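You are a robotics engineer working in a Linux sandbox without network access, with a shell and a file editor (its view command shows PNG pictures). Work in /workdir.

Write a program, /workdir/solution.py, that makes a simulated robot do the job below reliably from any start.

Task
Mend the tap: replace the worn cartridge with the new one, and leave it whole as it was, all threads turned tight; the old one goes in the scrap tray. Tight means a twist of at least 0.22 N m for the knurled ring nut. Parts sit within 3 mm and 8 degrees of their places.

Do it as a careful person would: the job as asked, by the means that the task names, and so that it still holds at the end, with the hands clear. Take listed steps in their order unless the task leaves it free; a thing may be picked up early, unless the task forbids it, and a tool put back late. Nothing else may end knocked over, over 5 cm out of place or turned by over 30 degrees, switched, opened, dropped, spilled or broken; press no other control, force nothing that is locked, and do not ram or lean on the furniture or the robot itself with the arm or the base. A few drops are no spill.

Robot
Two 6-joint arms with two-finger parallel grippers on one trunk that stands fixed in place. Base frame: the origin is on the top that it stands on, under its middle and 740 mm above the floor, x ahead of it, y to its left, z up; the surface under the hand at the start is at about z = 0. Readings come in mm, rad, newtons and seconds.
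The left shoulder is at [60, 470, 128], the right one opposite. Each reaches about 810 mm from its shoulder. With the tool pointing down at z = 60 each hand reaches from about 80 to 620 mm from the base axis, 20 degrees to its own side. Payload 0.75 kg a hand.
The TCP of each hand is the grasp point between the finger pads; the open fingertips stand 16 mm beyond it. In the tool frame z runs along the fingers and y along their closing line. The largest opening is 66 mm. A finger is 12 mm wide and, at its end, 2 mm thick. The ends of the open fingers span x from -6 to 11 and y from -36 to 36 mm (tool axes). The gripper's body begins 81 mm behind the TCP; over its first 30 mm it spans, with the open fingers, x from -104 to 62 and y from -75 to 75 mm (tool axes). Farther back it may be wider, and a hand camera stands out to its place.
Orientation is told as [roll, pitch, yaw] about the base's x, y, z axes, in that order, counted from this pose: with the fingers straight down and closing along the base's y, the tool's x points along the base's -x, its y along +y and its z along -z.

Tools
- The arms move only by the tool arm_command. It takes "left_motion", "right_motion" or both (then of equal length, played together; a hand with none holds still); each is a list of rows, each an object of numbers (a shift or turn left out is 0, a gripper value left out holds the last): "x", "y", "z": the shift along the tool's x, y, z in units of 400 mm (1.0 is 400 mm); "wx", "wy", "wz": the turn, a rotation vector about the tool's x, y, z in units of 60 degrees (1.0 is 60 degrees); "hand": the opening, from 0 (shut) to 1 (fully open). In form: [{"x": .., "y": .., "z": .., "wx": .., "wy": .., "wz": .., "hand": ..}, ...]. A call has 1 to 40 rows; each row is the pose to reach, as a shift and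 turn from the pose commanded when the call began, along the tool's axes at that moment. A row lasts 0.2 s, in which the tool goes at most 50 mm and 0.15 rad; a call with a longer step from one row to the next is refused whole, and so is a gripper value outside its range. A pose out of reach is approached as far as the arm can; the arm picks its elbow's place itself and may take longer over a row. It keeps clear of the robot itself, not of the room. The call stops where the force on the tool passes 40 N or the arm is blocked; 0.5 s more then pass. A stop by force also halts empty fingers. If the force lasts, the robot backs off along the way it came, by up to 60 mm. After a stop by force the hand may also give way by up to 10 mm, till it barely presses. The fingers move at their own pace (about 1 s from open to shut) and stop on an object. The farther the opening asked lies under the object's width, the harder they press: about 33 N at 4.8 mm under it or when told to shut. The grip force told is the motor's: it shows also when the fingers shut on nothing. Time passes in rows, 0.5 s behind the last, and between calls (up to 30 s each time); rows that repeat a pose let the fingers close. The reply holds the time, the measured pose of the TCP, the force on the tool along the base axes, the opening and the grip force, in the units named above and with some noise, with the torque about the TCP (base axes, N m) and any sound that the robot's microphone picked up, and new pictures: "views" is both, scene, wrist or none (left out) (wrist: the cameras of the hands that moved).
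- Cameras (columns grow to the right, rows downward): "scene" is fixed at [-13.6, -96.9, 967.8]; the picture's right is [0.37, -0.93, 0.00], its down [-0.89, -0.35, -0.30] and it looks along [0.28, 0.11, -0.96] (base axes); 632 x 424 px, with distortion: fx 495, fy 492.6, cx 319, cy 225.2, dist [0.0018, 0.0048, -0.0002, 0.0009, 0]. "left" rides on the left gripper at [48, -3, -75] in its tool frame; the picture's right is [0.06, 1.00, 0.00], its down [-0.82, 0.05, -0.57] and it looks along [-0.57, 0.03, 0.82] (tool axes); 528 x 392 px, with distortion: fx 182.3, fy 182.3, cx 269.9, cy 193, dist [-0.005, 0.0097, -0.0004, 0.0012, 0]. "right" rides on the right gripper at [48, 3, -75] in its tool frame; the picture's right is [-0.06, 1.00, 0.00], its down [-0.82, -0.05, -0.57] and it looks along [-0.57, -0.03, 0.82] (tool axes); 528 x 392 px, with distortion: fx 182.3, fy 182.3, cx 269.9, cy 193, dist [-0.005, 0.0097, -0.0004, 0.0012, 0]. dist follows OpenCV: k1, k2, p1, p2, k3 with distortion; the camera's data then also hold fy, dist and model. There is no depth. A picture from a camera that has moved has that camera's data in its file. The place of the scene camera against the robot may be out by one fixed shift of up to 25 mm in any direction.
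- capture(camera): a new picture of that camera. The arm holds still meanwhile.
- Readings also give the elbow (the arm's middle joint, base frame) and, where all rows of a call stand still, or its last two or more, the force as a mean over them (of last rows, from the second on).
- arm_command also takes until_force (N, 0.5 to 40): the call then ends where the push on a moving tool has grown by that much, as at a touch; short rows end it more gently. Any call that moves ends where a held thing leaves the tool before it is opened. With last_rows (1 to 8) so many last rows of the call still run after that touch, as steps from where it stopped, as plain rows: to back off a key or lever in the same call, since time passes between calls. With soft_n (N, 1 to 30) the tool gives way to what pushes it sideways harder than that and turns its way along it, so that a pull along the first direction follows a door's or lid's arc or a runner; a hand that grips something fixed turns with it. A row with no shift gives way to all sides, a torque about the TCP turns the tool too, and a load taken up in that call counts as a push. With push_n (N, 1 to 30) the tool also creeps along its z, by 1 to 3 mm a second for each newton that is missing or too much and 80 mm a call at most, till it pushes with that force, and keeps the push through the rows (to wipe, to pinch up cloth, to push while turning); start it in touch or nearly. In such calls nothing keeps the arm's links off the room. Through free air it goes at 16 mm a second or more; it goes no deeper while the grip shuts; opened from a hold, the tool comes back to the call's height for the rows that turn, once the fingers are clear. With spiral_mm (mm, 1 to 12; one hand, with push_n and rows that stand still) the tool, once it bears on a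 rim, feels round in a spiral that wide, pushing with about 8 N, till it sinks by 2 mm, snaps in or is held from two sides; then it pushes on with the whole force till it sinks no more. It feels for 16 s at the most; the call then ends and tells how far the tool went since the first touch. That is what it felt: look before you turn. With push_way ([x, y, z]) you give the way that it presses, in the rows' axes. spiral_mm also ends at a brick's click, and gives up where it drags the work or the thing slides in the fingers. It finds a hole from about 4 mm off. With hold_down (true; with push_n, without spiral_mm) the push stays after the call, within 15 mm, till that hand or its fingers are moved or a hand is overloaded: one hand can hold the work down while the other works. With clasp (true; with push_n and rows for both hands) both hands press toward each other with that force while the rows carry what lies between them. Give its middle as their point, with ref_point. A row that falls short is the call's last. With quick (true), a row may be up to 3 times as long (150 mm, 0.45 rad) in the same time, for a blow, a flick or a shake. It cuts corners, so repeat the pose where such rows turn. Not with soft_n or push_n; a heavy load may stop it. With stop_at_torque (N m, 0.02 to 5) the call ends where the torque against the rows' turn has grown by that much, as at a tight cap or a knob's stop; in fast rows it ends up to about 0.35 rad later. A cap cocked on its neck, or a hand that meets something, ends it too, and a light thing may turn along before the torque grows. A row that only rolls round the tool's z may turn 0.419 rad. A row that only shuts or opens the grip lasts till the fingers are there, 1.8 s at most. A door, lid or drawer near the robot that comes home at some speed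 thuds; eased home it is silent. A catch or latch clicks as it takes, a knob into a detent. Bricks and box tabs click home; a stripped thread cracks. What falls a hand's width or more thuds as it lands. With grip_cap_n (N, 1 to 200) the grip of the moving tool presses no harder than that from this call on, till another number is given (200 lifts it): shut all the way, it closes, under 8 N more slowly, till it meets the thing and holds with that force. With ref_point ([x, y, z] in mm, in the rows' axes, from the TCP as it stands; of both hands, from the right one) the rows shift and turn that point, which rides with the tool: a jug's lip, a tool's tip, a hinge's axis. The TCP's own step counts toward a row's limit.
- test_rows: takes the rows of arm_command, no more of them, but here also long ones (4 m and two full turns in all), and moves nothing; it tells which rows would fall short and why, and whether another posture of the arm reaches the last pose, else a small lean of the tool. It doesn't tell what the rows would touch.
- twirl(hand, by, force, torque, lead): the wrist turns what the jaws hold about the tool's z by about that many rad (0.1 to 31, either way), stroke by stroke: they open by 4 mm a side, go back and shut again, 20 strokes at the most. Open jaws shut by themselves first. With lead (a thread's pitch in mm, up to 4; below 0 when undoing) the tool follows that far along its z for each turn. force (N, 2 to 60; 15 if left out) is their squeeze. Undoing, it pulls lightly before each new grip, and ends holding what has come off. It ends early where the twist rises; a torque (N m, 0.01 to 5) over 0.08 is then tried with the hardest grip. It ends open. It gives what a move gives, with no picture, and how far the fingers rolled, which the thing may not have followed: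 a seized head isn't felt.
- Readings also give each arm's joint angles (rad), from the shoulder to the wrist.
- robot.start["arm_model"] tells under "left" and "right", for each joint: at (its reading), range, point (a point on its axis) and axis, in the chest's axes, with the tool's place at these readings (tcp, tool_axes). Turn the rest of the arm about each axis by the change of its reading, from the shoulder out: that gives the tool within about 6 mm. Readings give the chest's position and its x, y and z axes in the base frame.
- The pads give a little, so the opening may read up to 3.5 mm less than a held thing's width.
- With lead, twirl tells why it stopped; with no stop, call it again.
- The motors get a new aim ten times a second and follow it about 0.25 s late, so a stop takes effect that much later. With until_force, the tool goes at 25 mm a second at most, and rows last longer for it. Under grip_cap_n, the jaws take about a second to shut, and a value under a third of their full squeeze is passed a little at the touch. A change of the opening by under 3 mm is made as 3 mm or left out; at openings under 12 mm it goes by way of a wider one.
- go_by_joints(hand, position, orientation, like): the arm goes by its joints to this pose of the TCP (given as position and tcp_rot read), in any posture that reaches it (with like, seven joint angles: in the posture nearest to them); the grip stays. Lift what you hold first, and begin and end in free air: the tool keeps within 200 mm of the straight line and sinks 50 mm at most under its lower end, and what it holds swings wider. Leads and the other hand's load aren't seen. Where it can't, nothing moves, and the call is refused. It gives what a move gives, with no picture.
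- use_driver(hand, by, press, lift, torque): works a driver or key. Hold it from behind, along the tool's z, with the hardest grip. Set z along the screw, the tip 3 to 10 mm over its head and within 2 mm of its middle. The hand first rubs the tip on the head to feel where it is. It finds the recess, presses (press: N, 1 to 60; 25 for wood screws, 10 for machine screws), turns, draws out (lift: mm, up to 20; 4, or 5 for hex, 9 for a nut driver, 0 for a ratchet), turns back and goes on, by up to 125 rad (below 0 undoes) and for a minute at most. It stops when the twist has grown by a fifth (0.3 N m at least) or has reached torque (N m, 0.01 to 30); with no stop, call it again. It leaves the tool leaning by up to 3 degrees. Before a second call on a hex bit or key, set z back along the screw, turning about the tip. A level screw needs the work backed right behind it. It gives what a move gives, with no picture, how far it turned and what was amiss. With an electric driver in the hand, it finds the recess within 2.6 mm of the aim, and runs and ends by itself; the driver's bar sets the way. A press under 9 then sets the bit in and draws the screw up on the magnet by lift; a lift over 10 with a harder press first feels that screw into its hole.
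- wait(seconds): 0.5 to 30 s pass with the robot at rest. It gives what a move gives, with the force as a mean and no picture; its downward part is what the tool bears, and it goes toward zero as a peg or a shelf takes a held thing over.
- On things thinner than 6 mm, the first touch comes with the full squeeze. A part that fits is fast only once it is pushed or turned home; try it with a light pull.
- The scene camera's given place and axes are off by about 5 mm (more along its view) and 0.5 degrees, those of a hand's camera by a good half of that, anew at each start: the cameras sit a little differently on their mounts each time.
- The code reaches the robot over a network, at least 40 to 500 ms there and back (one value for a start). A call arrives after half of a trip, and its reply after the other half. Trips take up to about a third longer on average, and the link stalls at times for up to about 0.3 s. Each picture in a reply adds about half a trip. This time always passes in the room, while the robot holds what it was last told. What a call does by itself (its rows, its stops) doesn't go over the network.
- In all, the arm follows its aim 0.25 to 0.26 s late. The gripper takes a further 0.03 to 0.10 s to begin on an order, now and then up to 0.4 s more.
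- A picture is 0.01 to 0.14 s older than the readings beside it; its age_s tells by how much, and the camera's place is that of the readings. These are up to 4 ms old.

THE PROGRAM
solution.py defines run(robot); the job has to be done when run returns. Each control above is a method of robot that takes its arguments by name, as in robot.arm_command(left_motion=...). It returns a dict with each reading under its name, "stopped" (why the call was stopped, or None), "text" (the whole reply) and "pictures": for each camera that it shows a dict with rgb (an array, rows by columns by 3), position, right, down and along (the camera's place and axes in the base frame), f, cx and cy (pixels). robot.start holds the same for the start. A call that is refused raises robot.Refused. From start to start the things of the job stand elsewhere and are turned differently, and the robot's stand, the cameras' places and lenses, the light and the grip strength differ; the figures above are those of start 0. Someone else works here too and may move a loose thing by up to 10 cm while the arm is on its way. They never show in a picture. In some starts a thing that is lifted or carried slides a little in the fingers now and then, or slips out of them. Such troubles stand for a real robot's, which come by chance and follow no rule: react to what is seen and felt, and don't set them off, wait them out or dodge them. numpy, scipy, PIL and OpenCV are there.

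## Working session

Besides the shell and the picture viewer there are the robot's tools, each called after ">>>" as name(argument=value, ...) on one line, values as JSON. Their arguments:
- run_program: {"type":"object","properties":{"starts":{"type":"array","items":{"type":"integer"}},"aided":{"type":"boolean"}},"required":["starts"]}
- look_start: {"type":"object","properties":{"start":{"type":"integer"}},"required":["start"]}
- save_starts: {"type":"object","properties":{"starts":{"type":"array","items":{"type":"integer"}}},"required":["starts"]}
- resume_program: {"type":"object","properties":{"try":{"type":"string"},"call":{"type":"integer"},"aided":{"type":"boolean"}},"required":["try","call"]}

Start 0 reads:
t: 0.0
left_position: [272.1, 96.5, 289.0]
left_tcp_rot: [0.014, 0.007, -0.003]
left_contact_force: [-0.3, 0.1, -0.4]
left_wrist_torque: [-0.03, -0.05, 0.0]
left_finger_gap: 66.0
left_finger_force: 0.0
left_joint angles: [1.054, 0.307, 0.0, 0.949, 0.0, 1.901, 1.049]
left_elbow: [133.0, 341.8, 396.0]
right_position: [312.8, -163.7, 289.3]
right_tcp_rot: [-0.012, 0.009, 0.003]
right_contact_force: [0.4, 1.1, 0.5]
right_wrist_torque: [0.04, 0.0, 0.02]
right_finger_gap: 66.0
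right_finger_force: 0.0
right_joint angles: [0.881, 0.173, 0.0, 1.143, 0.0, 1.841, 0.876]
right_elbow: [130.1, -385.1, 413.1]
chest position: [-0.1, 0.0, 128.0]
chest axes: [[1.0, -0.0004, 0.0], [0.0004, 1.0, 0.0], [0.0, 0.0, 1.0]]
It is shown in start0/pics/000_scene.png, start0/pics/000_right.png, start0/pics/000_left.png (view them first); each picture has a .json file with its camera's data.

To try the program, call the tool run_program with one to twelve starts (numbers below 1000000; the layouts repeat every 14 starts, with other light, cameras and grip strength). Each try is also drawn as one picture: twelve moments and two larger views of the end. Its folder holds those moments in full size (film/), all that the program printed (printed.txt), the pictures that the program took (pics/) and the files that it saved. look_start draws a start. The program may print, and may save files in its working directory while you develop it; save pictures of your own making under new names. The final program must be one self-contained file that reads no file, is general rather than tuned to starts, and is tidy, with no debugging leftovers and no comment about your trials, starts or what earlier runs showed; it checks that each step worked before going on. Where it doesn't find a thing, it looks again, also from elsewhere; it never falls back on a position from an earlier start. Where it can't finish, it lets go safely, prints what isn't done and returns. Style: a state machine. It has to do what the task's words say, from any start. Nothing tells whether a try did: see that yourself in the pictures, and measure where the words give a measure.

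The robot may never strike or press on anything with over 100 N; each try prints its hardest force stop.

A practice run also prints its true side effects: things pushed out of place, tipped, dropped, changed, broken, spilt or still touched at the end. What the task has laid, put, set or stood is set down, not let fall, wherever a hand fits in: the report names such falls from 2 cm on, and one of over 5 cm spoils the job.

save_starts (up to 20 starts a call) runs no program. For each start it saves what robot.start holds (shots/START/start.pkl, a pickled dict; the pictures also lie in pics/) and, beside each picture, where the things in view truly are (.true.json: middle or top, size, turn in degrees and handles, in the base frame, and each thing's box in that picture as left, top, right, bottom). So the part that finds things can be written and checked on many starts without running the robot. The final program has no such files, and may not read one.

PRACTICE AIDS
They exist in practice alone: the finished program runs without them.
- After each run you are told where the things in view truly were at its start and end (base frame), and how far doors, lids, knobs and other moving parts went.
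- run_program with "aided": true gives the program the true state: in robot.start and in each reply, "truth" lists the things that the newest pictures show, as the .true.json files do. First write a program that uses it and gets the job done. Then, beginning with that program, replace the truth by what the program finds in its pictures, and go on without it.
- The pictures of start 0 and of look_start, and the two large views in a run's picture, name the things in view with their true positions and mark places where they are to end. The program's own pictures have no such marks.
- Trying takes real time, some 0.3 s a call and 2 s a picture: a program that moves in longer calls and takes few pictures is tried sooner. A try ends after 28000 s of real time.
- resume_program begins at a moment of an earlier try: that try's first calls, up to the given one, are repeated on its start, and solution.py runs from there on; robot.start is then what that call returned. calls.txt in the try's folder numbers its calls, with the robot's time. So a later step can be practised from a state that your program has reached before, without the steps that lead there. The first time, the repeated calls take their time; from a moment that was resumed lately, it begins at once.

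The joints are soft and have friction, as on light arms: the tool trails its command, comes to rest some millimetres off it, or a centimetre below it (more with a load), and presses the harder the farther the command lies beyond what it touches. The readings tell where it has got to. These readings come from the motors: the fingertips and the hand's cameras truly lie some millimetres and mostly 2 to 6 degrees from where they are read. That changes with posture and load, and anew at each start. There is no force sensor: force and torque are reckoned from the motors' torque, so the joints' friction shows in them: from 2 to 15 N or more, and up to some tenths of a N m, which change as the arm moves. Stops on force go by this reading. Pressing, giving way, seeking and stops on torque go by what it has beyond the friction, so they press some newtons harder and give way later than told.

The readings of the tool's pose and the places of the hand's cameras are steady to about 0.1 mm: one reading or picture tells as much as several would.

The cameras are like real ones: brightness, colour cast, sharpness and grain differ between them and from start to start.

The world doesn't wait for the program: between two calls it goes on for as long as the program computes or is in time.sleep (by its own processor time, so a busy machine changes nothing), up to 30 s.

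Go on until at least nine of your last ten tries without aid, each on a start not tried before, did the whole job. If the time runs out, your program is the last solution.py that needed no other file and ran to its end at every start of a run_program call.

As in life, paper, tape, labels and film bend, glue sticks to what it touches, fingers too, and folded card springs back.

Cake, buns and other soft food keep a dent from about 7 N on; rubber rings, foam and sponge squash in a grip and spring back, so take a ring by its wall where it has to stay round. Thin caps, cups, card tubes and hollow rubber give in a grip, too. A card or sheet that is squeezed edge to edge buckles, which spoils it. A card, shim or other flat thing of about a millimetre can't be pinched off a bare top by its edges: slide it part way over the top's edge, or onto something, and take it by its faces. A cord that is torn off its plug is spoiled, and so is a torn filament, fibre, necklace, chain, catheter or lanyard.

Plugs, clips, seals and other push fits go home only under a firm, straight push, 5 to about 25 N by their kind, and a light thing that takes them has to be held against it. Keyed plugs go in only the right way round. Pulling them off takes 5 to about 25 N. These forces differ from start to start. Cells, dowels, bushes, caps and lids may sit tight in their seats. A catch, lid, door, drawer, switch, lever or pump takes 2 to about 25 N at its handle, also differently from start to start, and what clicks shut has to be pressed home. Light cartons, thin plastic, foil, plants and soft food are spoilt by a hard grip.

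```bash
cd /workdir; ls -laR . | head -50; cat start0/pics/*.json; nproc; free -g; python3 -V
```

```text
.:
total 16
drwxr-xr-x  4 agent agent 4096 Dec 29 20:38 .
drwxr-xr-x 22 root  root  4096 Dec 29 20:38 ..
drwxr-xr-x  2 agent agent 4096 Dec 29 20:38 pics
drwxr-xr-x  3 agent agent 4096 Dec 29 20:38 start0

./pics:
total 8
drwxr-xr-x 2 agent agent 4096 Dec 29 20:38 .
drwxr-xr-x 4 agent agent 4096 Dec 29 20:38 ..

./start0:
total 12
drwxr-xr-x 3 agent agent 4096 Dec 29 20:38 .
drwxr-xr-x 4 agent agent 4096 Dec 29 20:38 ..
drwxr-xr-x 2 agent agent 4096 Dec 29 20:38 pics

./start0/pics:
total 980
drwxr-xr-x 2 agent agent   4096 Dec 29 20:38 .
drwxr-xr-x 3 agent agent   4096 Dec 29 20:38 ..
-rw-r--r-- 1 agent agent    271 Jan  1  1970 000_left.json
-rw-r--r-- 1 agent agent 317444 Jan  1  1970 000_left.png
-rw-r--r-- 1 agent agent    275 Jan  1  1970 000_right.json
-rw-r--r-- 1 agent agent 239511 Jan  1  1970 000_right.png
-rw-r--r-- 1 agent agent    272 Jan  1  1970 000_scene.json
-rw-r--r-- 1 agent agent 419608 Jan  1  1970 000_scene.png
{"position": [224.7, 93.5, 364.4], "right": [-0.055, 0.9984, 0.0147], "down": [0.8217, 0.0369, 0.5687], "along": [0.5672, 0.0433, -0.8224], "f": 182.3, "cx": 269.9, "cy": 193.0, "fy": 182.3, "dist": [-0.005, 0.0097, -0.0004, 0.0012, 0], "model": "radial", "age_s": 0.029}{"position": [265.7, -160.2, 365.1], "right": [0.0562, 0.9984, -0.0129], "down": [0.8227, -0.039, 0.5672], "along": [0.5658, -0.0424, -0.8235], "f": 182.3, "cx": 269.9, "cy": 193.0, "fy": 182.3, "dist": [-0.005, 0.0097, -0.0004, 0.0012, 0], "model": "radial", "age_s": 0.014}{"position": [-13.6, -96.9, 967.8], "right": [0.3654, -0.9309, 0.0], "down": [-0.8893, -0.3491, -0.2956], "along": [0.2751, 0.108, -0.9553], "f": 495.0, "cx": 319.0, "cy": 225.2, "fy": 492.6, "dist":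 [0.0018, 0.0048, -0.0002, 0.0009, 0], "model": "radial", "age_s": 0.094}2
               total        used        free      shared  buff/cache   available
Mem:               3           0           3           0           0           3
Swap:              0           0           0
Python 3.13.15
```

View /workdir/start0/pics/000_scene.png

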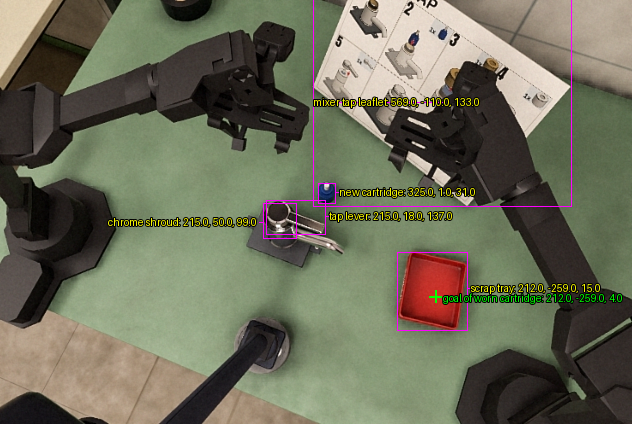

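View /workdir/start0/pics/000_right.png

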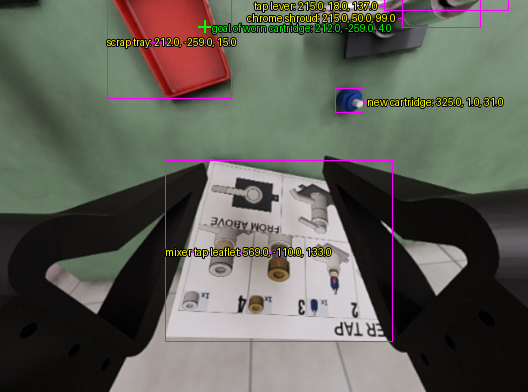

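View /workdir/start0/pics/000_left.png

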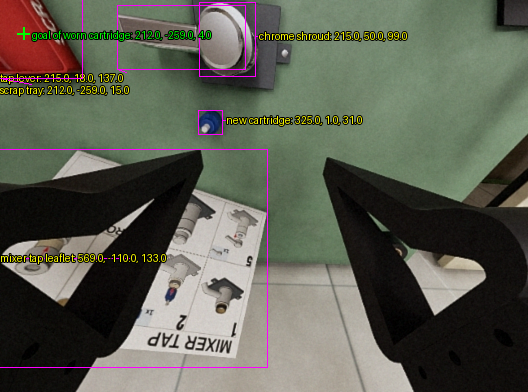

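>>> save_starts(starts=[0,1,2,3,4,5,6,7,8,9,10,11,12,13])

```text
shots/0: start.pkl, pics/000_scene.true.json, pics/000_right.true.json, pics/000_left.true.json
shots/1: start.pkl, pics/000_scene.true.json, pics/000_right.true.json, pics/000_left.true.json
shots/2: start.pkl, pics/000_scene.true.json, pics/000_right.true.json, pics/000_left.true.json
shots/3: start.pkl, pics/000_scene.true.json, pics/000_right.true.json, pics/000_left.true.json
shots/4: start.pkl, pics/000_scene.true.json, pics/000_right.true.json, pics/000_left.true.json
shots/5: start.pkl, pics/000_scene.true.json, pics/000_right.true.json, pics/000_left.true.json
shots/6: start.pkl, pics/000_scene.true.json, pics/000_right.true.json, pics/000_left.true.json
shots/7: start.pkl, pics/000_scene.true.json, pics/000_right.true.json, pics/000_left.true.json
shots/8: start.pkl, pics/000_scene.true.json, pics/000_right.true.json, pics/000_left.true.json
shots/9: start.pkl, pics/000_scene.true.json, pics/000_right.true.json, pics/000_left.true.json
shots/10: start.pkl, pics/000_scene.true.json, pics/000_right.true.json, pics/000_left.true.json
shots/11: start.pkl, pics/000_scene.true.json, pics/000_right.true.json, pics/000_left.true.json
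shots/12: start.pkl, pics/000_scene.true.json, pics/000_right.true.json, pics/000_left.true.json
shots/13: start.pkl, pics/000_scene.true.json, pics/000_right.true.json, pics/000_left.true.json
```

>>> look_start(start=1)

```text
t: 0.0
left_position: [302.0, 183.5, 289.8]
left_tcp_rot: [0.01, 0.009, -0.003]
left_contact_force: [0.8, 0.1, -0.6]
left_wrist_torque: [0.0, -0.03, -0.02]
left_finger_gap: 66.0
left_finger_force: 0.0
left_joint angles: [0.869, 0.087, 0.0, 1.255, 0.0, 1.813, 0.864]
left_elbow: [115.0, 404.9, 421.9]
right_position: [283.6, -56.1, 288.3]
right_tcp_rot: [-0.014, 0.009, 0.004]
right_contact_force: [-0.7, -0.3, 0.4]
right_wrist_torque: [-0.01, 0.02, -0.01]
right_finger_gap: 66.0
right_finger_force: 0.1
right_joint angles: [1.075, 0.538, 0.0, 0.574, 0.002, 2.047, 1.072]
right_elbow: [157.3, -289.9, 355.1]
chest position: [-0.1, 0.0, 128.0]
chest axes: [[1.0, -0.0004, 0.0], [0.0004, 1.0, 0.0], [0.0, 0.0, 1.0]]
pictures: runs/002_start1/pics/000_scene.png, runs/002_start1/pics/000_right.png, runs/002_start1/pics/000_left.png
```

```bash
cd /workdir; ls shots/0 shots/0/pics; cat shots/0/pics/*.true.json; python3 -c "
import pickle
s=pickle.load(open('shots/0/start.pkl','rb'))
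for k,v in s.items():
    if k=='pictures':
        for c,p in v.items(): print(c,{a:(b if a!='rgb' else b.shape) for a,b in p.items()})
    else: print(k,':',v)
"
```

```text
shots/0:
pics
start.pkl

shots/0/pics:
000_left.json
000_left.png
000_left.true.json
000_right.json
000_right.png
000_right.true.json
000_scene.json
000_scene.png
000_scene.true.json
{"time_s": 0.0, "things": [{"name": "new cartridge", "centre": [325.0, 1.0, 31.0], "size": [35.0, 35.0, 62.0], "yaw": 120.0, "tilt": 0, "foot_top_z": [0.0, 62.0], "box": [198, 110, 222, 134]}, {"name": "chrome shroud", "centre": [215.0, 50.0, 99.0], "size": [57.0, 57.0, 42.0], "yaw": -90.0, "tilt": 0, "foot_top_z": [78.0, 120.0], "box": [199, 2, 255, 76]}, {"name": "tap lever", "centre": [215.0, 18.0, 137.0], "size": [105.0, 42.0, 25.0], "yaw": -90.0, "tilt": 0, "foot_top_z": [124.0, 149.0], "box": [117, 5, 245, 69]}, {"name": "scrap tray", "top": [212.0, -259.0, 4.0], "size": [124.0, 104.0], "yaw": -172.0}, {"name": "scrap tray", "centre": [212.0, -259.0, 15.0], "size": [130.0, 110.0, 30.0], "yaw": -172.0, "tilt": 0, "foot_top_z": [0.0, 30.0], "box": [-20, -23, 82, 78]}, {"name": "mixer tap leaflet", "centre": [569.0, -110.0, 133.0], "size": [420.0, 193.0, 265.0], "yaw": -110.0, "tilt": 0, "foot_top_z": [0.0, 265.0], "box": [-7, 149, 267, 367]}]}{"time_s": 0.0, "things": [{"name": "new cartridge", "centre": [325.0, 1.0, 31.0], "size": [35.0, 35.0, 62.0], "yaw": 120.0, "tilt": 0, "foot_top_z": [0.0, 62.0], "box": [335, 88, 363, 112]}, {"name": "chrome shroud", "centre": [215.0, 50.0, 99.0], "size": [57.0, 57.0, 42.0], "yaw": -90.0, "tilt": 0, "foot_top_z": [78.0, 120.0], "box": [402, -15, 480, 27]}, {"name": "tap lever", "centre": [215.0, 18.0, 137.0], "size": [105.0, 42.0, 25.0], "yaw": -90.0, "tilt": 0, "foot_top_z":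 [124.0, 149.0], "box": [384, -18, 508, 10]}, {"name": "scrap tray", "top": [212.0, -259.0, 4.0], "size": [124.0, 104.0], "yaw": -172.0}, {"name": "scrap tray", "centre": [212.0, -259.0, 15.0], "size": [130.0, 110.0, 30.0], "yaw": -172.0, "tilt": 0, "foot_top_z": [0.0, 30.0], "box": [107, -11, 231, 98]}, {"name": "mixer tap leaflet", "centre": [569.0, -110.0, 133.0], "size": [420.0, 193.0, 265.0], "yaw": -110.0, "tilt": 0, "foot_top_z": [0.0, 265.0], "box": [165, 160, 392, 341]}]}{"time_s": 0.0, "things": [{"name": "new cartridge", "centre": [325.0, 1.0, 31.0], "size": [35.0, 35.0, 62.0], "yaw": 120.0, "tilt": 0, "foot_top_z": [0.0, 62.0], "box": [318, 183, 335, 203]}, {"name": "chrome shroud", "centre": [215.0, 50.0, 99.0], "size": [57.0, 57.0, 42.0], "yaw": -90.0, "tilt": 0, "foot_top_z": [78.0, 120.0], "box": [263, 203, 296, 238]}, {"name": "tap lever", "centre": [215.0, 18.0, 137.0], "size": [105.0, 42.0, 25.0], "yaw": -90.0, "tilt": 0, "foot_top_z": [124.0, 149.0], "box": [266, 200, 325, 234]}, {"name": "scrap tray", "top": [212.0, -259.0, 4.0], "size": [124.0, 104.0], "yaw": -172.0}, {"name": "scrap tray", "centre": [212.0, -259.0, 15.0], "size": [130.0, 110.0, 30.0], "yaw": -172.0, "tilt": 0, "foot_top_z": [0.0, 30.0], "box": [397, 252, 467, 330]}, {"name": "mixer tap leaflet", "centre": [569.0, -110.0, 133.0], "size": [420.0, 193.0, 265.0], "yaw": -110.0, "tilt": 0, "foot_top_z": [0.0, 265.0], "box": [313, -1, 571, 206]}]}stopped : None
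text : t: 0.0
left_position: [272.1, 96.5, 289.0]
left_tcp_rot: [0.014, 0.007, -0.003]
left_contact_force: [-0.3, 0.1, -0.4]
left_wrist_torque: [-0.03, -0.05, 0.0]
left_finger_gap: 66.0
left_finger_force: 0.0
left_joint angles: [1.054, 0.307, 0.0, 0.949, 0.0, 1.901, 1.049]
left_elbow: [133.0, 341.8, 396.0]
right_position: [312.8, -163.7, 289.3]
right_tcp_rot: [-0.012, 0.009, 0.003]
right_contact_force: [0.4, 1.1, 0.5]
right_wrist_torque: [0.04, 0.0, 0.02]
right_finger_gap: 66.0
right_finger_force: 0.0
right_joint angles: [0.881, 0.173, 0.0, 1.143, 0.0, 1.841, 0.876]
right_elbow: [130.1, -385.1, 413.1]
chest position: [-0.1, 0.0, 128.0]
chest axes: [[1.0, -0.0004, 0.0], [0.0004, 1.0, 0.0], [0.0, 0.0, 1.0]]
t : 0.0
left_position : [272.1, 96.5, 289.0]
left_tcp_rot : [0.014, 0.007, -0.003]
left_contact_force : [-0.3, 0.1, -0.4]
left_wrist_torque : [-0.03, -0.05, 0.0]
left_finger_gap : 66.0
left_finger_force : 0.0
left_joint angles : [1.054, 0.307, 0.0, 0.949, 0.0, 1.901, 1.049]
left_elbow : [133.0, 341.8, 396.0]
right_position : [312.8, -163.7, 289.3]
right_tcp_rot : [-0.012, 0.009, 0.003]
right_contact_force : [0.4, 1.1, 0.5]
right_wrist_torque : [0.04, 0.0, 0.02]
right_finger_gap : 66.0
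right_finger_force : 0.0
right_joint angles : [0.881, 0.173, 0.0, 1.143, 0.0, 1.841, 0.876]
right_elbow : [130.1, -385.1, 413.1]
chest position : [-0.1, 0.0, 128.0]
chest axes : [[1.0, -0.0004, 0.0], [0.0004, 1.0, 0.0], [0.0, 0.0, 1.0]]
scene {'position': array([-13.6, -96.9, 967.8]), 'right': array([ 0.3654, -0.9309,  0.    ]), 'down': array([-0.8893, -0.3491, -0.2956]), 'along': array([ 0.2751,  0.108 , -0.9553]), 'f': 495.0, 'cx': 319.0, 'cy': 225.2, 'fy': 492.6, 'dist': array([ 0.0018,  0.0048, -0.0002,  0.0009,  0.    ]), 'model': 'radial', 'age_s': 0.094, 'rgb': (424, 632, 3)}
right {'position': array([ 265.7, -160.2,  365.1]), 'right': array([ 0.0562,  0.9984, -0.0129]), 'down': array([ 0.8227, -0.039 ,  0.5672]), 'along': array([ 0.5658, -0.0424, -0.8235]), 'f': 182.3, 'cx': 269.9, 'cy': 193.0, 'fy': 182.3, 'dist': array([-0.005 ,  0.0097, -0.0004,  0.0012,  0.    ]), 'model': 'radial', 'age_s': 0.014, 'rgb': (392, 528, 3)}
left {'position': array([224.7,  93.5, 364.4]), 'right': array([-0.055 ,  0.9984,  0.0147]), 'down': array([0.8217, 0.0369, 0.5687]), 'along': array([ 0.5672,  0.0433, -0.8224]), 'f': 182.3, 'cx': 269.9, 'cy': 193.0, 'fy': 182.3, 'dist': array([-0.005 ,  0.0097, -0.0004,  0.0012,  0.    ]), 'model': 'radial', 'age_s': 0.029, 'rgb': (392, 528, 3)}
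arm_model : {'left': {'at': [1.05435, 0.307, 0.00017, 0.94928, 0.00017, 1.90136, 1.04964], 'range': [[-3.05433, 3.05433], [-1.81514, 1.22173], [0.0, 0.0], [0.03491, 3.10669], [-3.05433, 3.05433], [-1.8326, 2.19911], [-3.05433, 3.05433]], 'point': [[60.0, 470.0, -48.0], [60.0, 470.0, 0.0], [60.0, 470.0, 0.0], [132.8, 341.8, 268.0], [226.7, 176.4, 329.8], [273.7, 93.7, 360.8], [272.8, 95.2, 256.0]], 'axis': [[0.0, 0.0, -1.0], [0.8696, 0.4938, 0.0], [0.0, 0.0, 0.0], [0.8696, 0.4938, 0.0], [-0.4696, 0.827, -0.3092], [0.8696, 0.4937, -0.0002], [0.0082, -0.0141, 0.9999]], 'slides': [False, False, False, False, False, False, False], 'tcp': [272.1, 96.5, 161.0], 'tool_axes': [[-1.0, 0.0039, 0.0075], [0.004, 0.9999, 0.014], [-0.0074, 0.0141, -0.9999]]}, 'right': {'at': [0.88122, 0.17209, 0.0, 1.14354, -0.00017, 1.84132, 0.87616], 'range': [[-3.05433, 3.05433], [-1.81514, 1.22173], [0.0, 0.0], [0.03491, 3.10669], [-3.05433, 3.05433], [-1.8326, 2.19911], [-3.05433, 3.05433]], 'point': [[60.0, -470.0, -48.0], [60.0, -470.0, 0.0], [60.0, -470.0, 0.0], [130.0, -385.1, 285.4], [253.2, -235.8, 335.9], [314.7, -161.1, 361.1], [313.7, -162.4, 256.4]], 'axis': [[0.0, 0.0, 1.0], [-0.7715, 0.6363, 0.0], [0.0, 0.0, 0.0], [-0.7715, 0.6363, 0.0], [0.6157, 0.7465, 0.2523], [-0.7714, 0.6363, -0.0002], [-0.0097, -0.0121, -0.9999]], 'slides': [False, False, False, False, False, False, False], 'tcp': [312.9, -163.6, 161.4], 'tool_axes': [[-1.0, -0.0041, 0.009], [-0.0042, 0.9999, -0.0121], [-0.0089, -0.0121, -0.9999]]}}
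```

```bash
cd /workdir; mkdir -p v; python3 -c "
from PIL import Image
import numpy as np
ims=[Image.open(f'shots/{i}/pics/000_scene.png').convert('RGB') for i in range(14)]
for k in range(0,14,6):
    W=Image.new('RGB',(632*3,424*2))
    for j,im in enumerate(ims[k:k+6]): W.paste(im,((j%3)*632,(j//3)*424))
    W.save(f'v/sc{k}.png')
"
```

```text
(no output)
```

View /workdir/v/sc0.png

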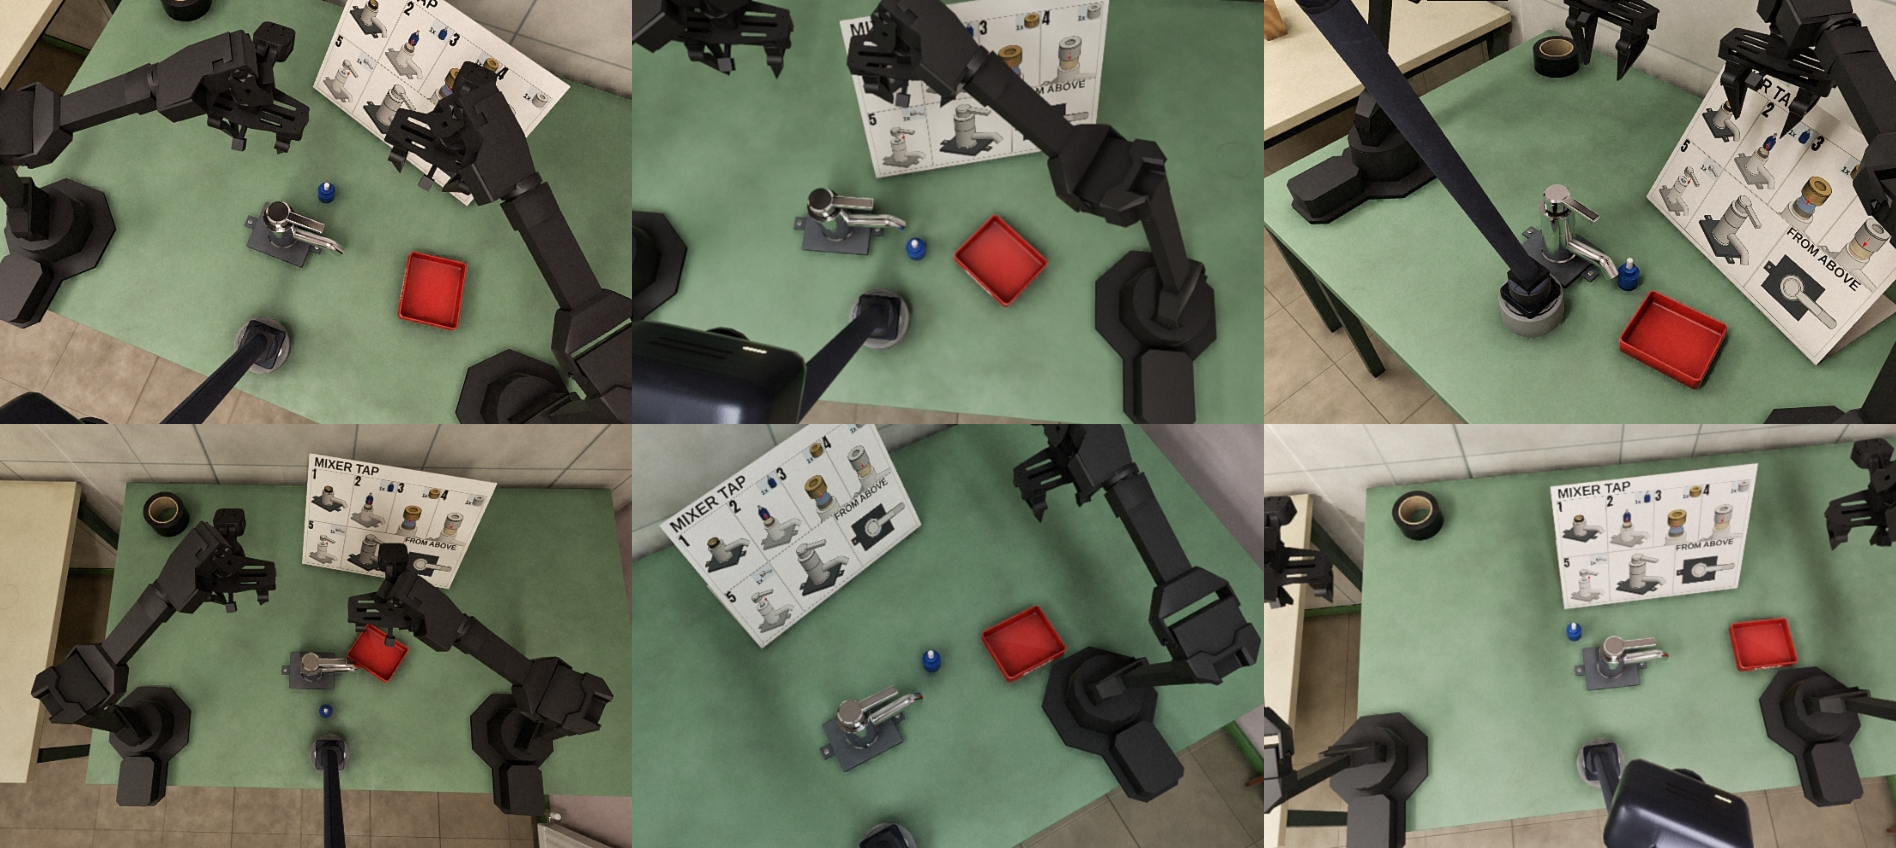

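View /workdir/v/sc6.png

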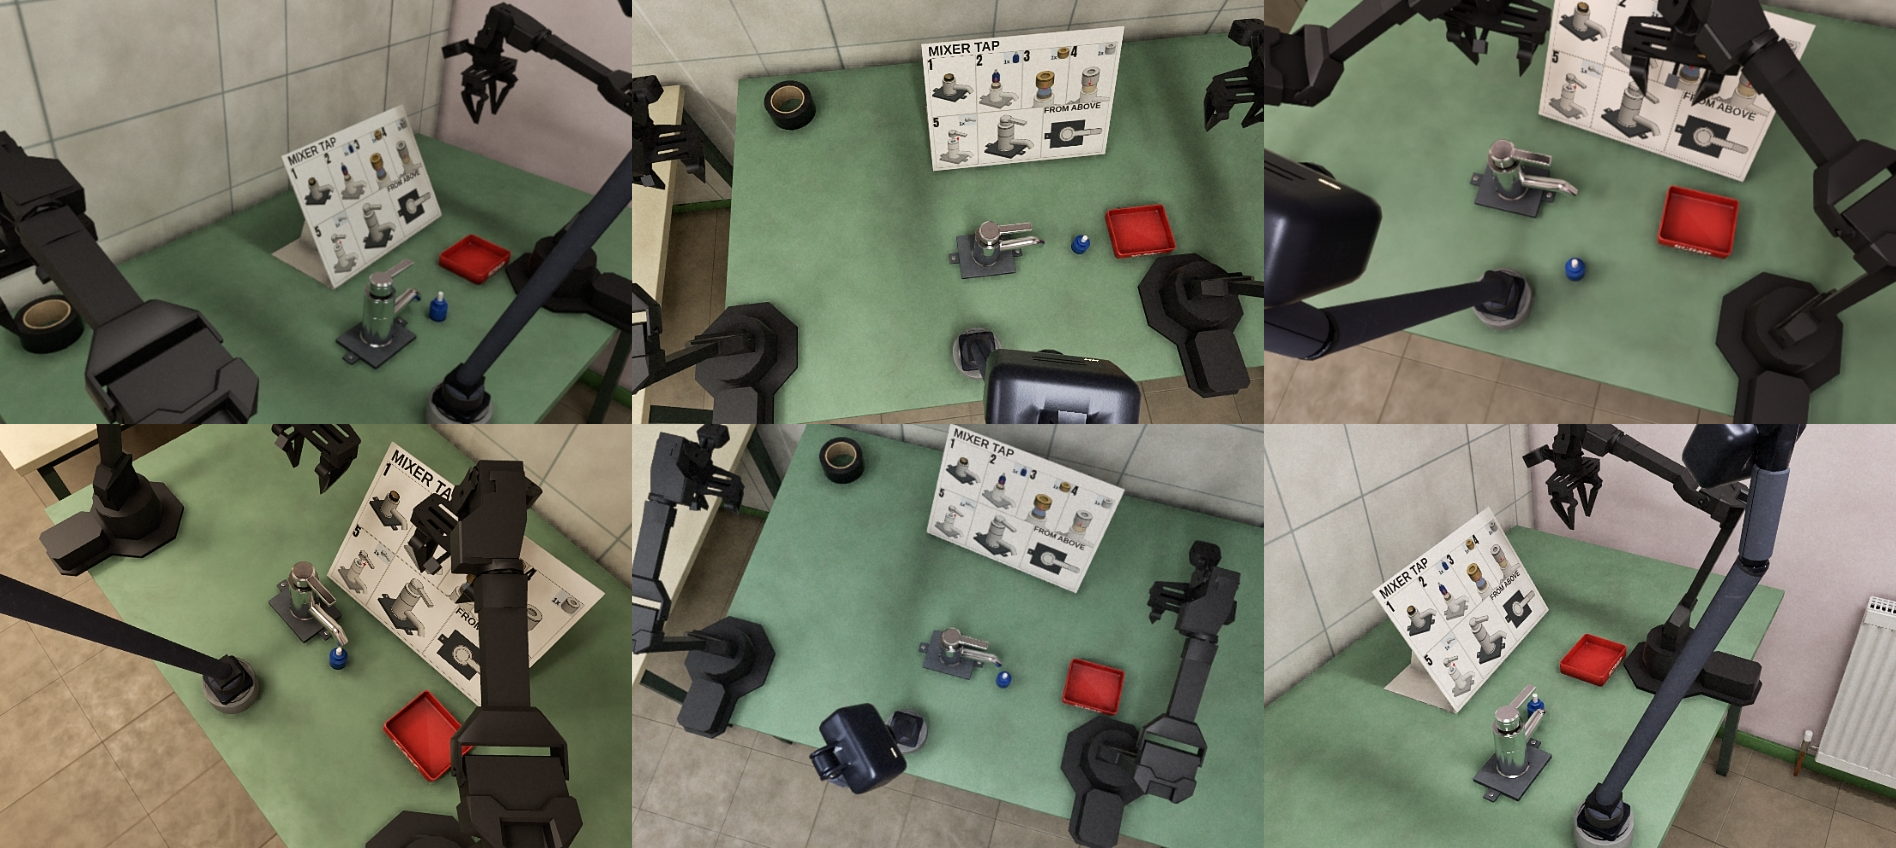

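```bash
cd /workdir; python3 -c "
import json,pickle
for i in range(14):
    T={}
    for c in ['scene','left','right']:
        for t in json.load(open(f'shots/{i}/pics/000_{c}.true.json'))['things']:
            T[t['name']+('T' if 'top' in t else '')]=t
    s=pickle.load(open(f'shots/{i}/start.pkl','rb'))
    print(i,s['left_position'],s['right_position'],s['pictures']['scene']['position'],s['pictures']['scene']['f'],s['pictures']['left']['f'],s['pictures']['right']['f'])
    for k,t in T.items(): print('   ',k,t.get('centre',t.get('top')),t['size'],t['yaw'])
"
```

```text
0 [272.1, 96.5, 289.0] [312.8, -163.7, 289.3] [-13.6 -96.9 967.8] 495.0 182.3 182.3
    new cartridge [325.0, 1.0, 31.0] [35.0, 35.0, 62.0] 120.0
    chrome shroud [215.0, 50.0, 99.0] [57.0, 57.0, 42.0] -90.0
    tap lever [215.0, 18.0, 137.0] [105.0, 42.0, 25.0] -90.0
    scrap trayT [212.0, -259.0, 4.0] [124.0, 104.0] -172.0
    scrap tray [212.0, -259.0, 15.0] [130.0, 110.0, 30.0] -172.0
    mixer tap leaflet [569.0, -110.0, 133.0] [420.0, 193.0, 265.0] -110.0
1 [302.0, 183.5, 289.8] [283.6, -56.1, 288.3] [-116.  -148.1  974.5] 543.0 182.3 182.3
    new cartridge [130.0, -47.0, 31.0] [35.0, 35.0, 62.0] 175.0
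    chrome shroud [165.0, 100.0, 99.0] [57.0, 57.0, 42.0] -90.0
    tap lever [165.0, 68.0, 137.0] [105.0, 42.0, 25.0] -90.0
    scrap trayT [122.0, -197.0, 4.0] [124.0, 104.0] -130.0
    mixer tap leaflet [412.0, -135.0, 133.0] [420.0, 193.0, 265.0] -75.0
    scrap tray [122.0, -197.0, 15.0] [130.0, 110.0, 30.0] -130.0
2 [274.3, 89.5, 288.9] [310.0, -169.4, 289.6] [-317.5 -410.8  761.9] 558.7 182.3 182.3
    new cartridge [144.0, -79.0, 31.0] [35.0, 35.0, 62.0] -3.0
    chrome shroud [115.0, 50.0, 99.0] [57.0, 57.0, 42.0] -90.0
    tap lever [115.0, 18.0, 137.0] [105.0, 42.0, 25.0] -90.0
    scrap trayT [99.0, -200.0, 4.0] [124.0, 104.0] 100.0
    mixer tap leaflet [359.0, -207.0, 133.0] [420.0, 193.0, 265.0] -106.0
    scrap tray [99.0, -200.0, 15.0] [130.0, 110.0, 30.0] 100.0
3 [308.4, 173.2, 320.0] [270.8, -98.8, 289.3] [  56.9   28.2 1013.6] 371.7 182.3 182.3
    new cartridge [107.0, 11.0, 31.0] [35.0, 35.0, 62.0] -174.0
    chrome shroud [215.0, 50.0, 99.0] [57.0, 57.0, 42.0] -90.0
    tap lever [215.0, 18.0, 137.0] [105.0, 42.0, 25.0] -90.0
    scrap trayT [264.0, -124.0, 4.0] [124.0, 104.0] 57.0
    scrap tray [264.0, -124.0, 15.0] [130.0, 110.0, 30.0] 57.0
    mixer tap leaflet [584.0, -137.0, 133.0] [420.0, 193.0, 265.0] -100.0
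4 [300.8, 470.9, 325.1] [300.6, -470.0, 325.2] [-111.2  -79.6 1098.6] 597.6 182.3 182.3
    new cartridge [277.0, -227.0, 31.0] [35.0, 35.0, 62.0] -170.0
    chrome shroud [215.0, -50.0, 99.0] [57.0, 57.0, 42.0] -90.0
    tap lever [215.0, -82.0, 137.0] [105.0, 42.0, 25.0] -90.0
    scrap trayT [225.0, -400.0, 4.0] [124.0, 104.0] -90.0
    scrap tray [225.0, -400.0, 15.0] [130.0, 110.0, 30.0] -90.0
5 [300.8, 470.1, 324.9] [301.0, -469.7, 325.4] [-102.6   53.6 1095.1] 491.5 182.3 182.3
    new cartridge [305.0, 24.0, 31.0] [35.0, 35.0, 62.0] 59.0
    chrome shroud [215.0, -50.0, 99.0] [57.0, 57.0, 42.0] -90.0
    tap lever [215.0, -82.0, 137.0] [105.0, 42.0, 25.0] -90.0
    scrap trayT [225.0, -400.0, 4.0] [124.0, 104.0] -90.0
    scrap tray [225.0, -400.0, 15.0] [130.0, 110.0, 30.0] -90.0
    mixer tap leaflet [471.0, -168.0, 133.0] [420.0, 193.0, 265.0] -89.0
6 [300.6, 470.7, 325.3] [300.6, -469.6, 325.3] [-304.2  617.2  787. ] 586.4 182.3 182.3
    new cartridge [175.0, -190.0, 31.0] [35.0, 35.0, 62.0] -55.0
    chrome shroud [215.0, -50.0, 99.0] [57.0, 57.0, 42.0] -90.0
    tap lever [215.0, -82.0, 137.0] [105.0, 42.0, 25.0] -90.0
    scrap trayT [225.0, -400.0, 4.0] [124.0, 104.0] -90.0
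    scrap tray [225.0, -400.0, 15.0] [130.0, 110.0, 30.0] -90.0
    mixer tap leaflet [484.0, -307.0, 133.0] [420.0, 193.0, 265.0] -87.0
7 [300.3, 470.5, 324.9] [300.5, -470.3, 324.8] [-135.    59.2 1076.6] 493.1 182.3 182.3
    new cartridge [209.0, -262.0, 31.0] [35.0, 35.0, 62.0] 65.0
    chrome shroud [215.0, -50.0, 99.0] [57.0, 57.0, 42.0] -90.0
    tap lever [215.0, -82.0, 137.0] [105.0, 42.0, 25.0] -90.0
    scrap trayT [225.0, -400.0, 4.0] [124.0, 104.0] -90.0
    scrap tray [225.0, -400.0, 15.0] [130.0, 110.0, 30.0] -90.0
    mixer tap leaflet [536.0, -167.0, 133.0] [420.0, 193.0, 265.0] -90.0
8 [284.1, 50.3, 288.2] [293.8, -196.2, 290.3] [-169.9 -178.1  927.2] 535.6 182.3 182.3
    new cartridge [83.0, -106.0, 31.0] [35.0, 35.0, 62.0] 94.0
    chrome shroud [215.0, 50.0, 99.0] [57.0, 57.0, 42.0] -90.0
    tap lever [215.0, 18.0, 137.0] [105.0, 42.0, 25.0] -90.0
    scrap trayT [225.0, -300.0, 4.0] [124.0, 104.0] -90.0
    mixer tap leaflet [453.0, -174.0, 133.0] [420.0, 193.0, 265.0] -97.0
    scrap tray [225.0, -300.0, 15.0] [130.0, 110.0, 30.0] -90.0
9 [272.8, 94.3, 313.7] [312.0, -164.8, 289.9] [ -69.8 -329.2  894.7] 483.7 182.3 182.3
    new cartridge [194.0, -82.0, 31.0] [35.0, 35.0, 62.0] 82.0
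    chrome shroud [215.0, 50.0, 99.0] [57.0, 57.0, 42.0] -90.0
    tap lever [215.0, 18.0, 137.0] [105.0, 42.0, 25.0] -90.0
    scrap trayT [225.0, -300.0, 4.0] [124.0, 104.0] -90.0
    mixer tap leaflet [417.0, -116.0, 133.0] [420.0, 193.0, 265.0] -84.0
    scrap tray [225.0, -300.0, 15.0] [130.0, 110.0, 30.0] -90.0
10 [300.7, 470.5, 325.1] [300.6, -470.8, 325.3] [-180.5 -155.8 1416.3] 597.6 182.3 182.3
    new cartridge [184.0, -189.0, 31.0] [35.0, 35.0, 62.0] -120.0
    chrome shroud [215.0, -50.0, 99.0] [57.0, 57.0, 42.0] -90.0
    tap lever [215.0, -82.0, 137.0] [105.0, 42.0, 25.0] -90.0
    scrap trayT [225.0, -400.0, 4.0] [124.0, 104.0] -90.0
    scrap tray [225.0, -400.0, 15.0] [130.0, 110.0, 30.0] -90.0
11 [300.7, 470.2, 325.5] [300.6, -470.2, 324.8] [-252.9  536.2  891.3] 597.6 182.3 182.3
    new cartridge [251.0, -192.0, 31.0] [35.0, 35.0, 62.0] 149.0
    chrome shroud [215.0, -50.0, 99.0] [57.0, 57.0, 42.0] -90.0
    tap lever [215.0, -82.0, 137.0] [105.0, 42.0, 25.0] -90.0
    scrap trayT [225.0, -400.0, 4.0] [124.0, 104.0] -90.0
    scrap tray [225.0, -400.0, 15.0] [130.0, 110.0, 30.0] -90.0
    mixer tap leaflet [510.0, -324.0, 133.0] [420.0, 193.0, 265.0] -86.0
12 [271.0, 98.8, 289.1] [270.0, -101.8, 289.0] [-219.4  401.2  585.9] 597.6 182.3 182.3
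    new cartridge [342.0, 87.0, 31.0] [35.0, 35.0, 62.0] 135.0
    chrome shroud [215.0, 50.0, 99.0] [57.0, 57.0, 42.0] -90.0
    tap lever [215.0, 18.0, 137.0] [105.0, 42.0, 25.0] -90.0
    scrap trayT [225.0, -300.0, 4.0] [124.0, 104.0] -90.0
    mixer tap leaflet [503.0, -182.0, 133.0] [420.0, 193.0, 265.0] -94.0
    scrap tray [225.0, -300.0, 15.0] [130.0, 110.0, 30.0] -90.0
13 [301.1, 470.3, 325.0] [294.4, -297.6, 312.9] [-285.3  681.9  701.1] 576.0 182.3 182.3
    new cartridge [173.0, -229.0, 31.0] [35.0, 35.0, 62.0] -159.0
    chrome shroud [215.0, -50.0, 99.0] [57.0, 57.0, 42.0] -90.0
    tap lever [215.0, -82.0, 137.0] [105.0, 42.0, 25.0] -90.0
    scrap trayT [311.0, -206.0, 4.0] [124.0, 104.0] 159.0
    scrap tray [311.0, -206.0, 15.0] [130.0, 110.0, 30.0] 159.0
    mixer tap leaflet [615.0, -121.0, 133.0] [420.0, 193.0, 265.0] -81.0
```

```bash
cd /workdir; python3 -c "
from PIL import Image
a=Image.open('shots/7/pics/000_scene.png').convert('RGB').crop((280,15,505,180)).resize((900,660),Image.LANCZOS)
b=Image.open('shots/2/pics/000_scene.png').convert('RGB').crop((370,50,632,370)).resize((786,960),Image.LANCZOS)
W=Image.new('RGB',(1700,960));W.paste(a,(0,0));W.paste(b,(900,0));W.save('v/a.png')
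ims=[Image.open(f'shots/{i}/pics/000_scene.png').convert('RGB') for i in (12,13)]
W=Image.new('RGB',(632*3,424*3//2))
for j,im in enumerate(ims): W.paste(im.resize((948,636),Image.LANCZOS),(j*948,0))
W.save('v/b.png')
"
```

```text
(no output)
```

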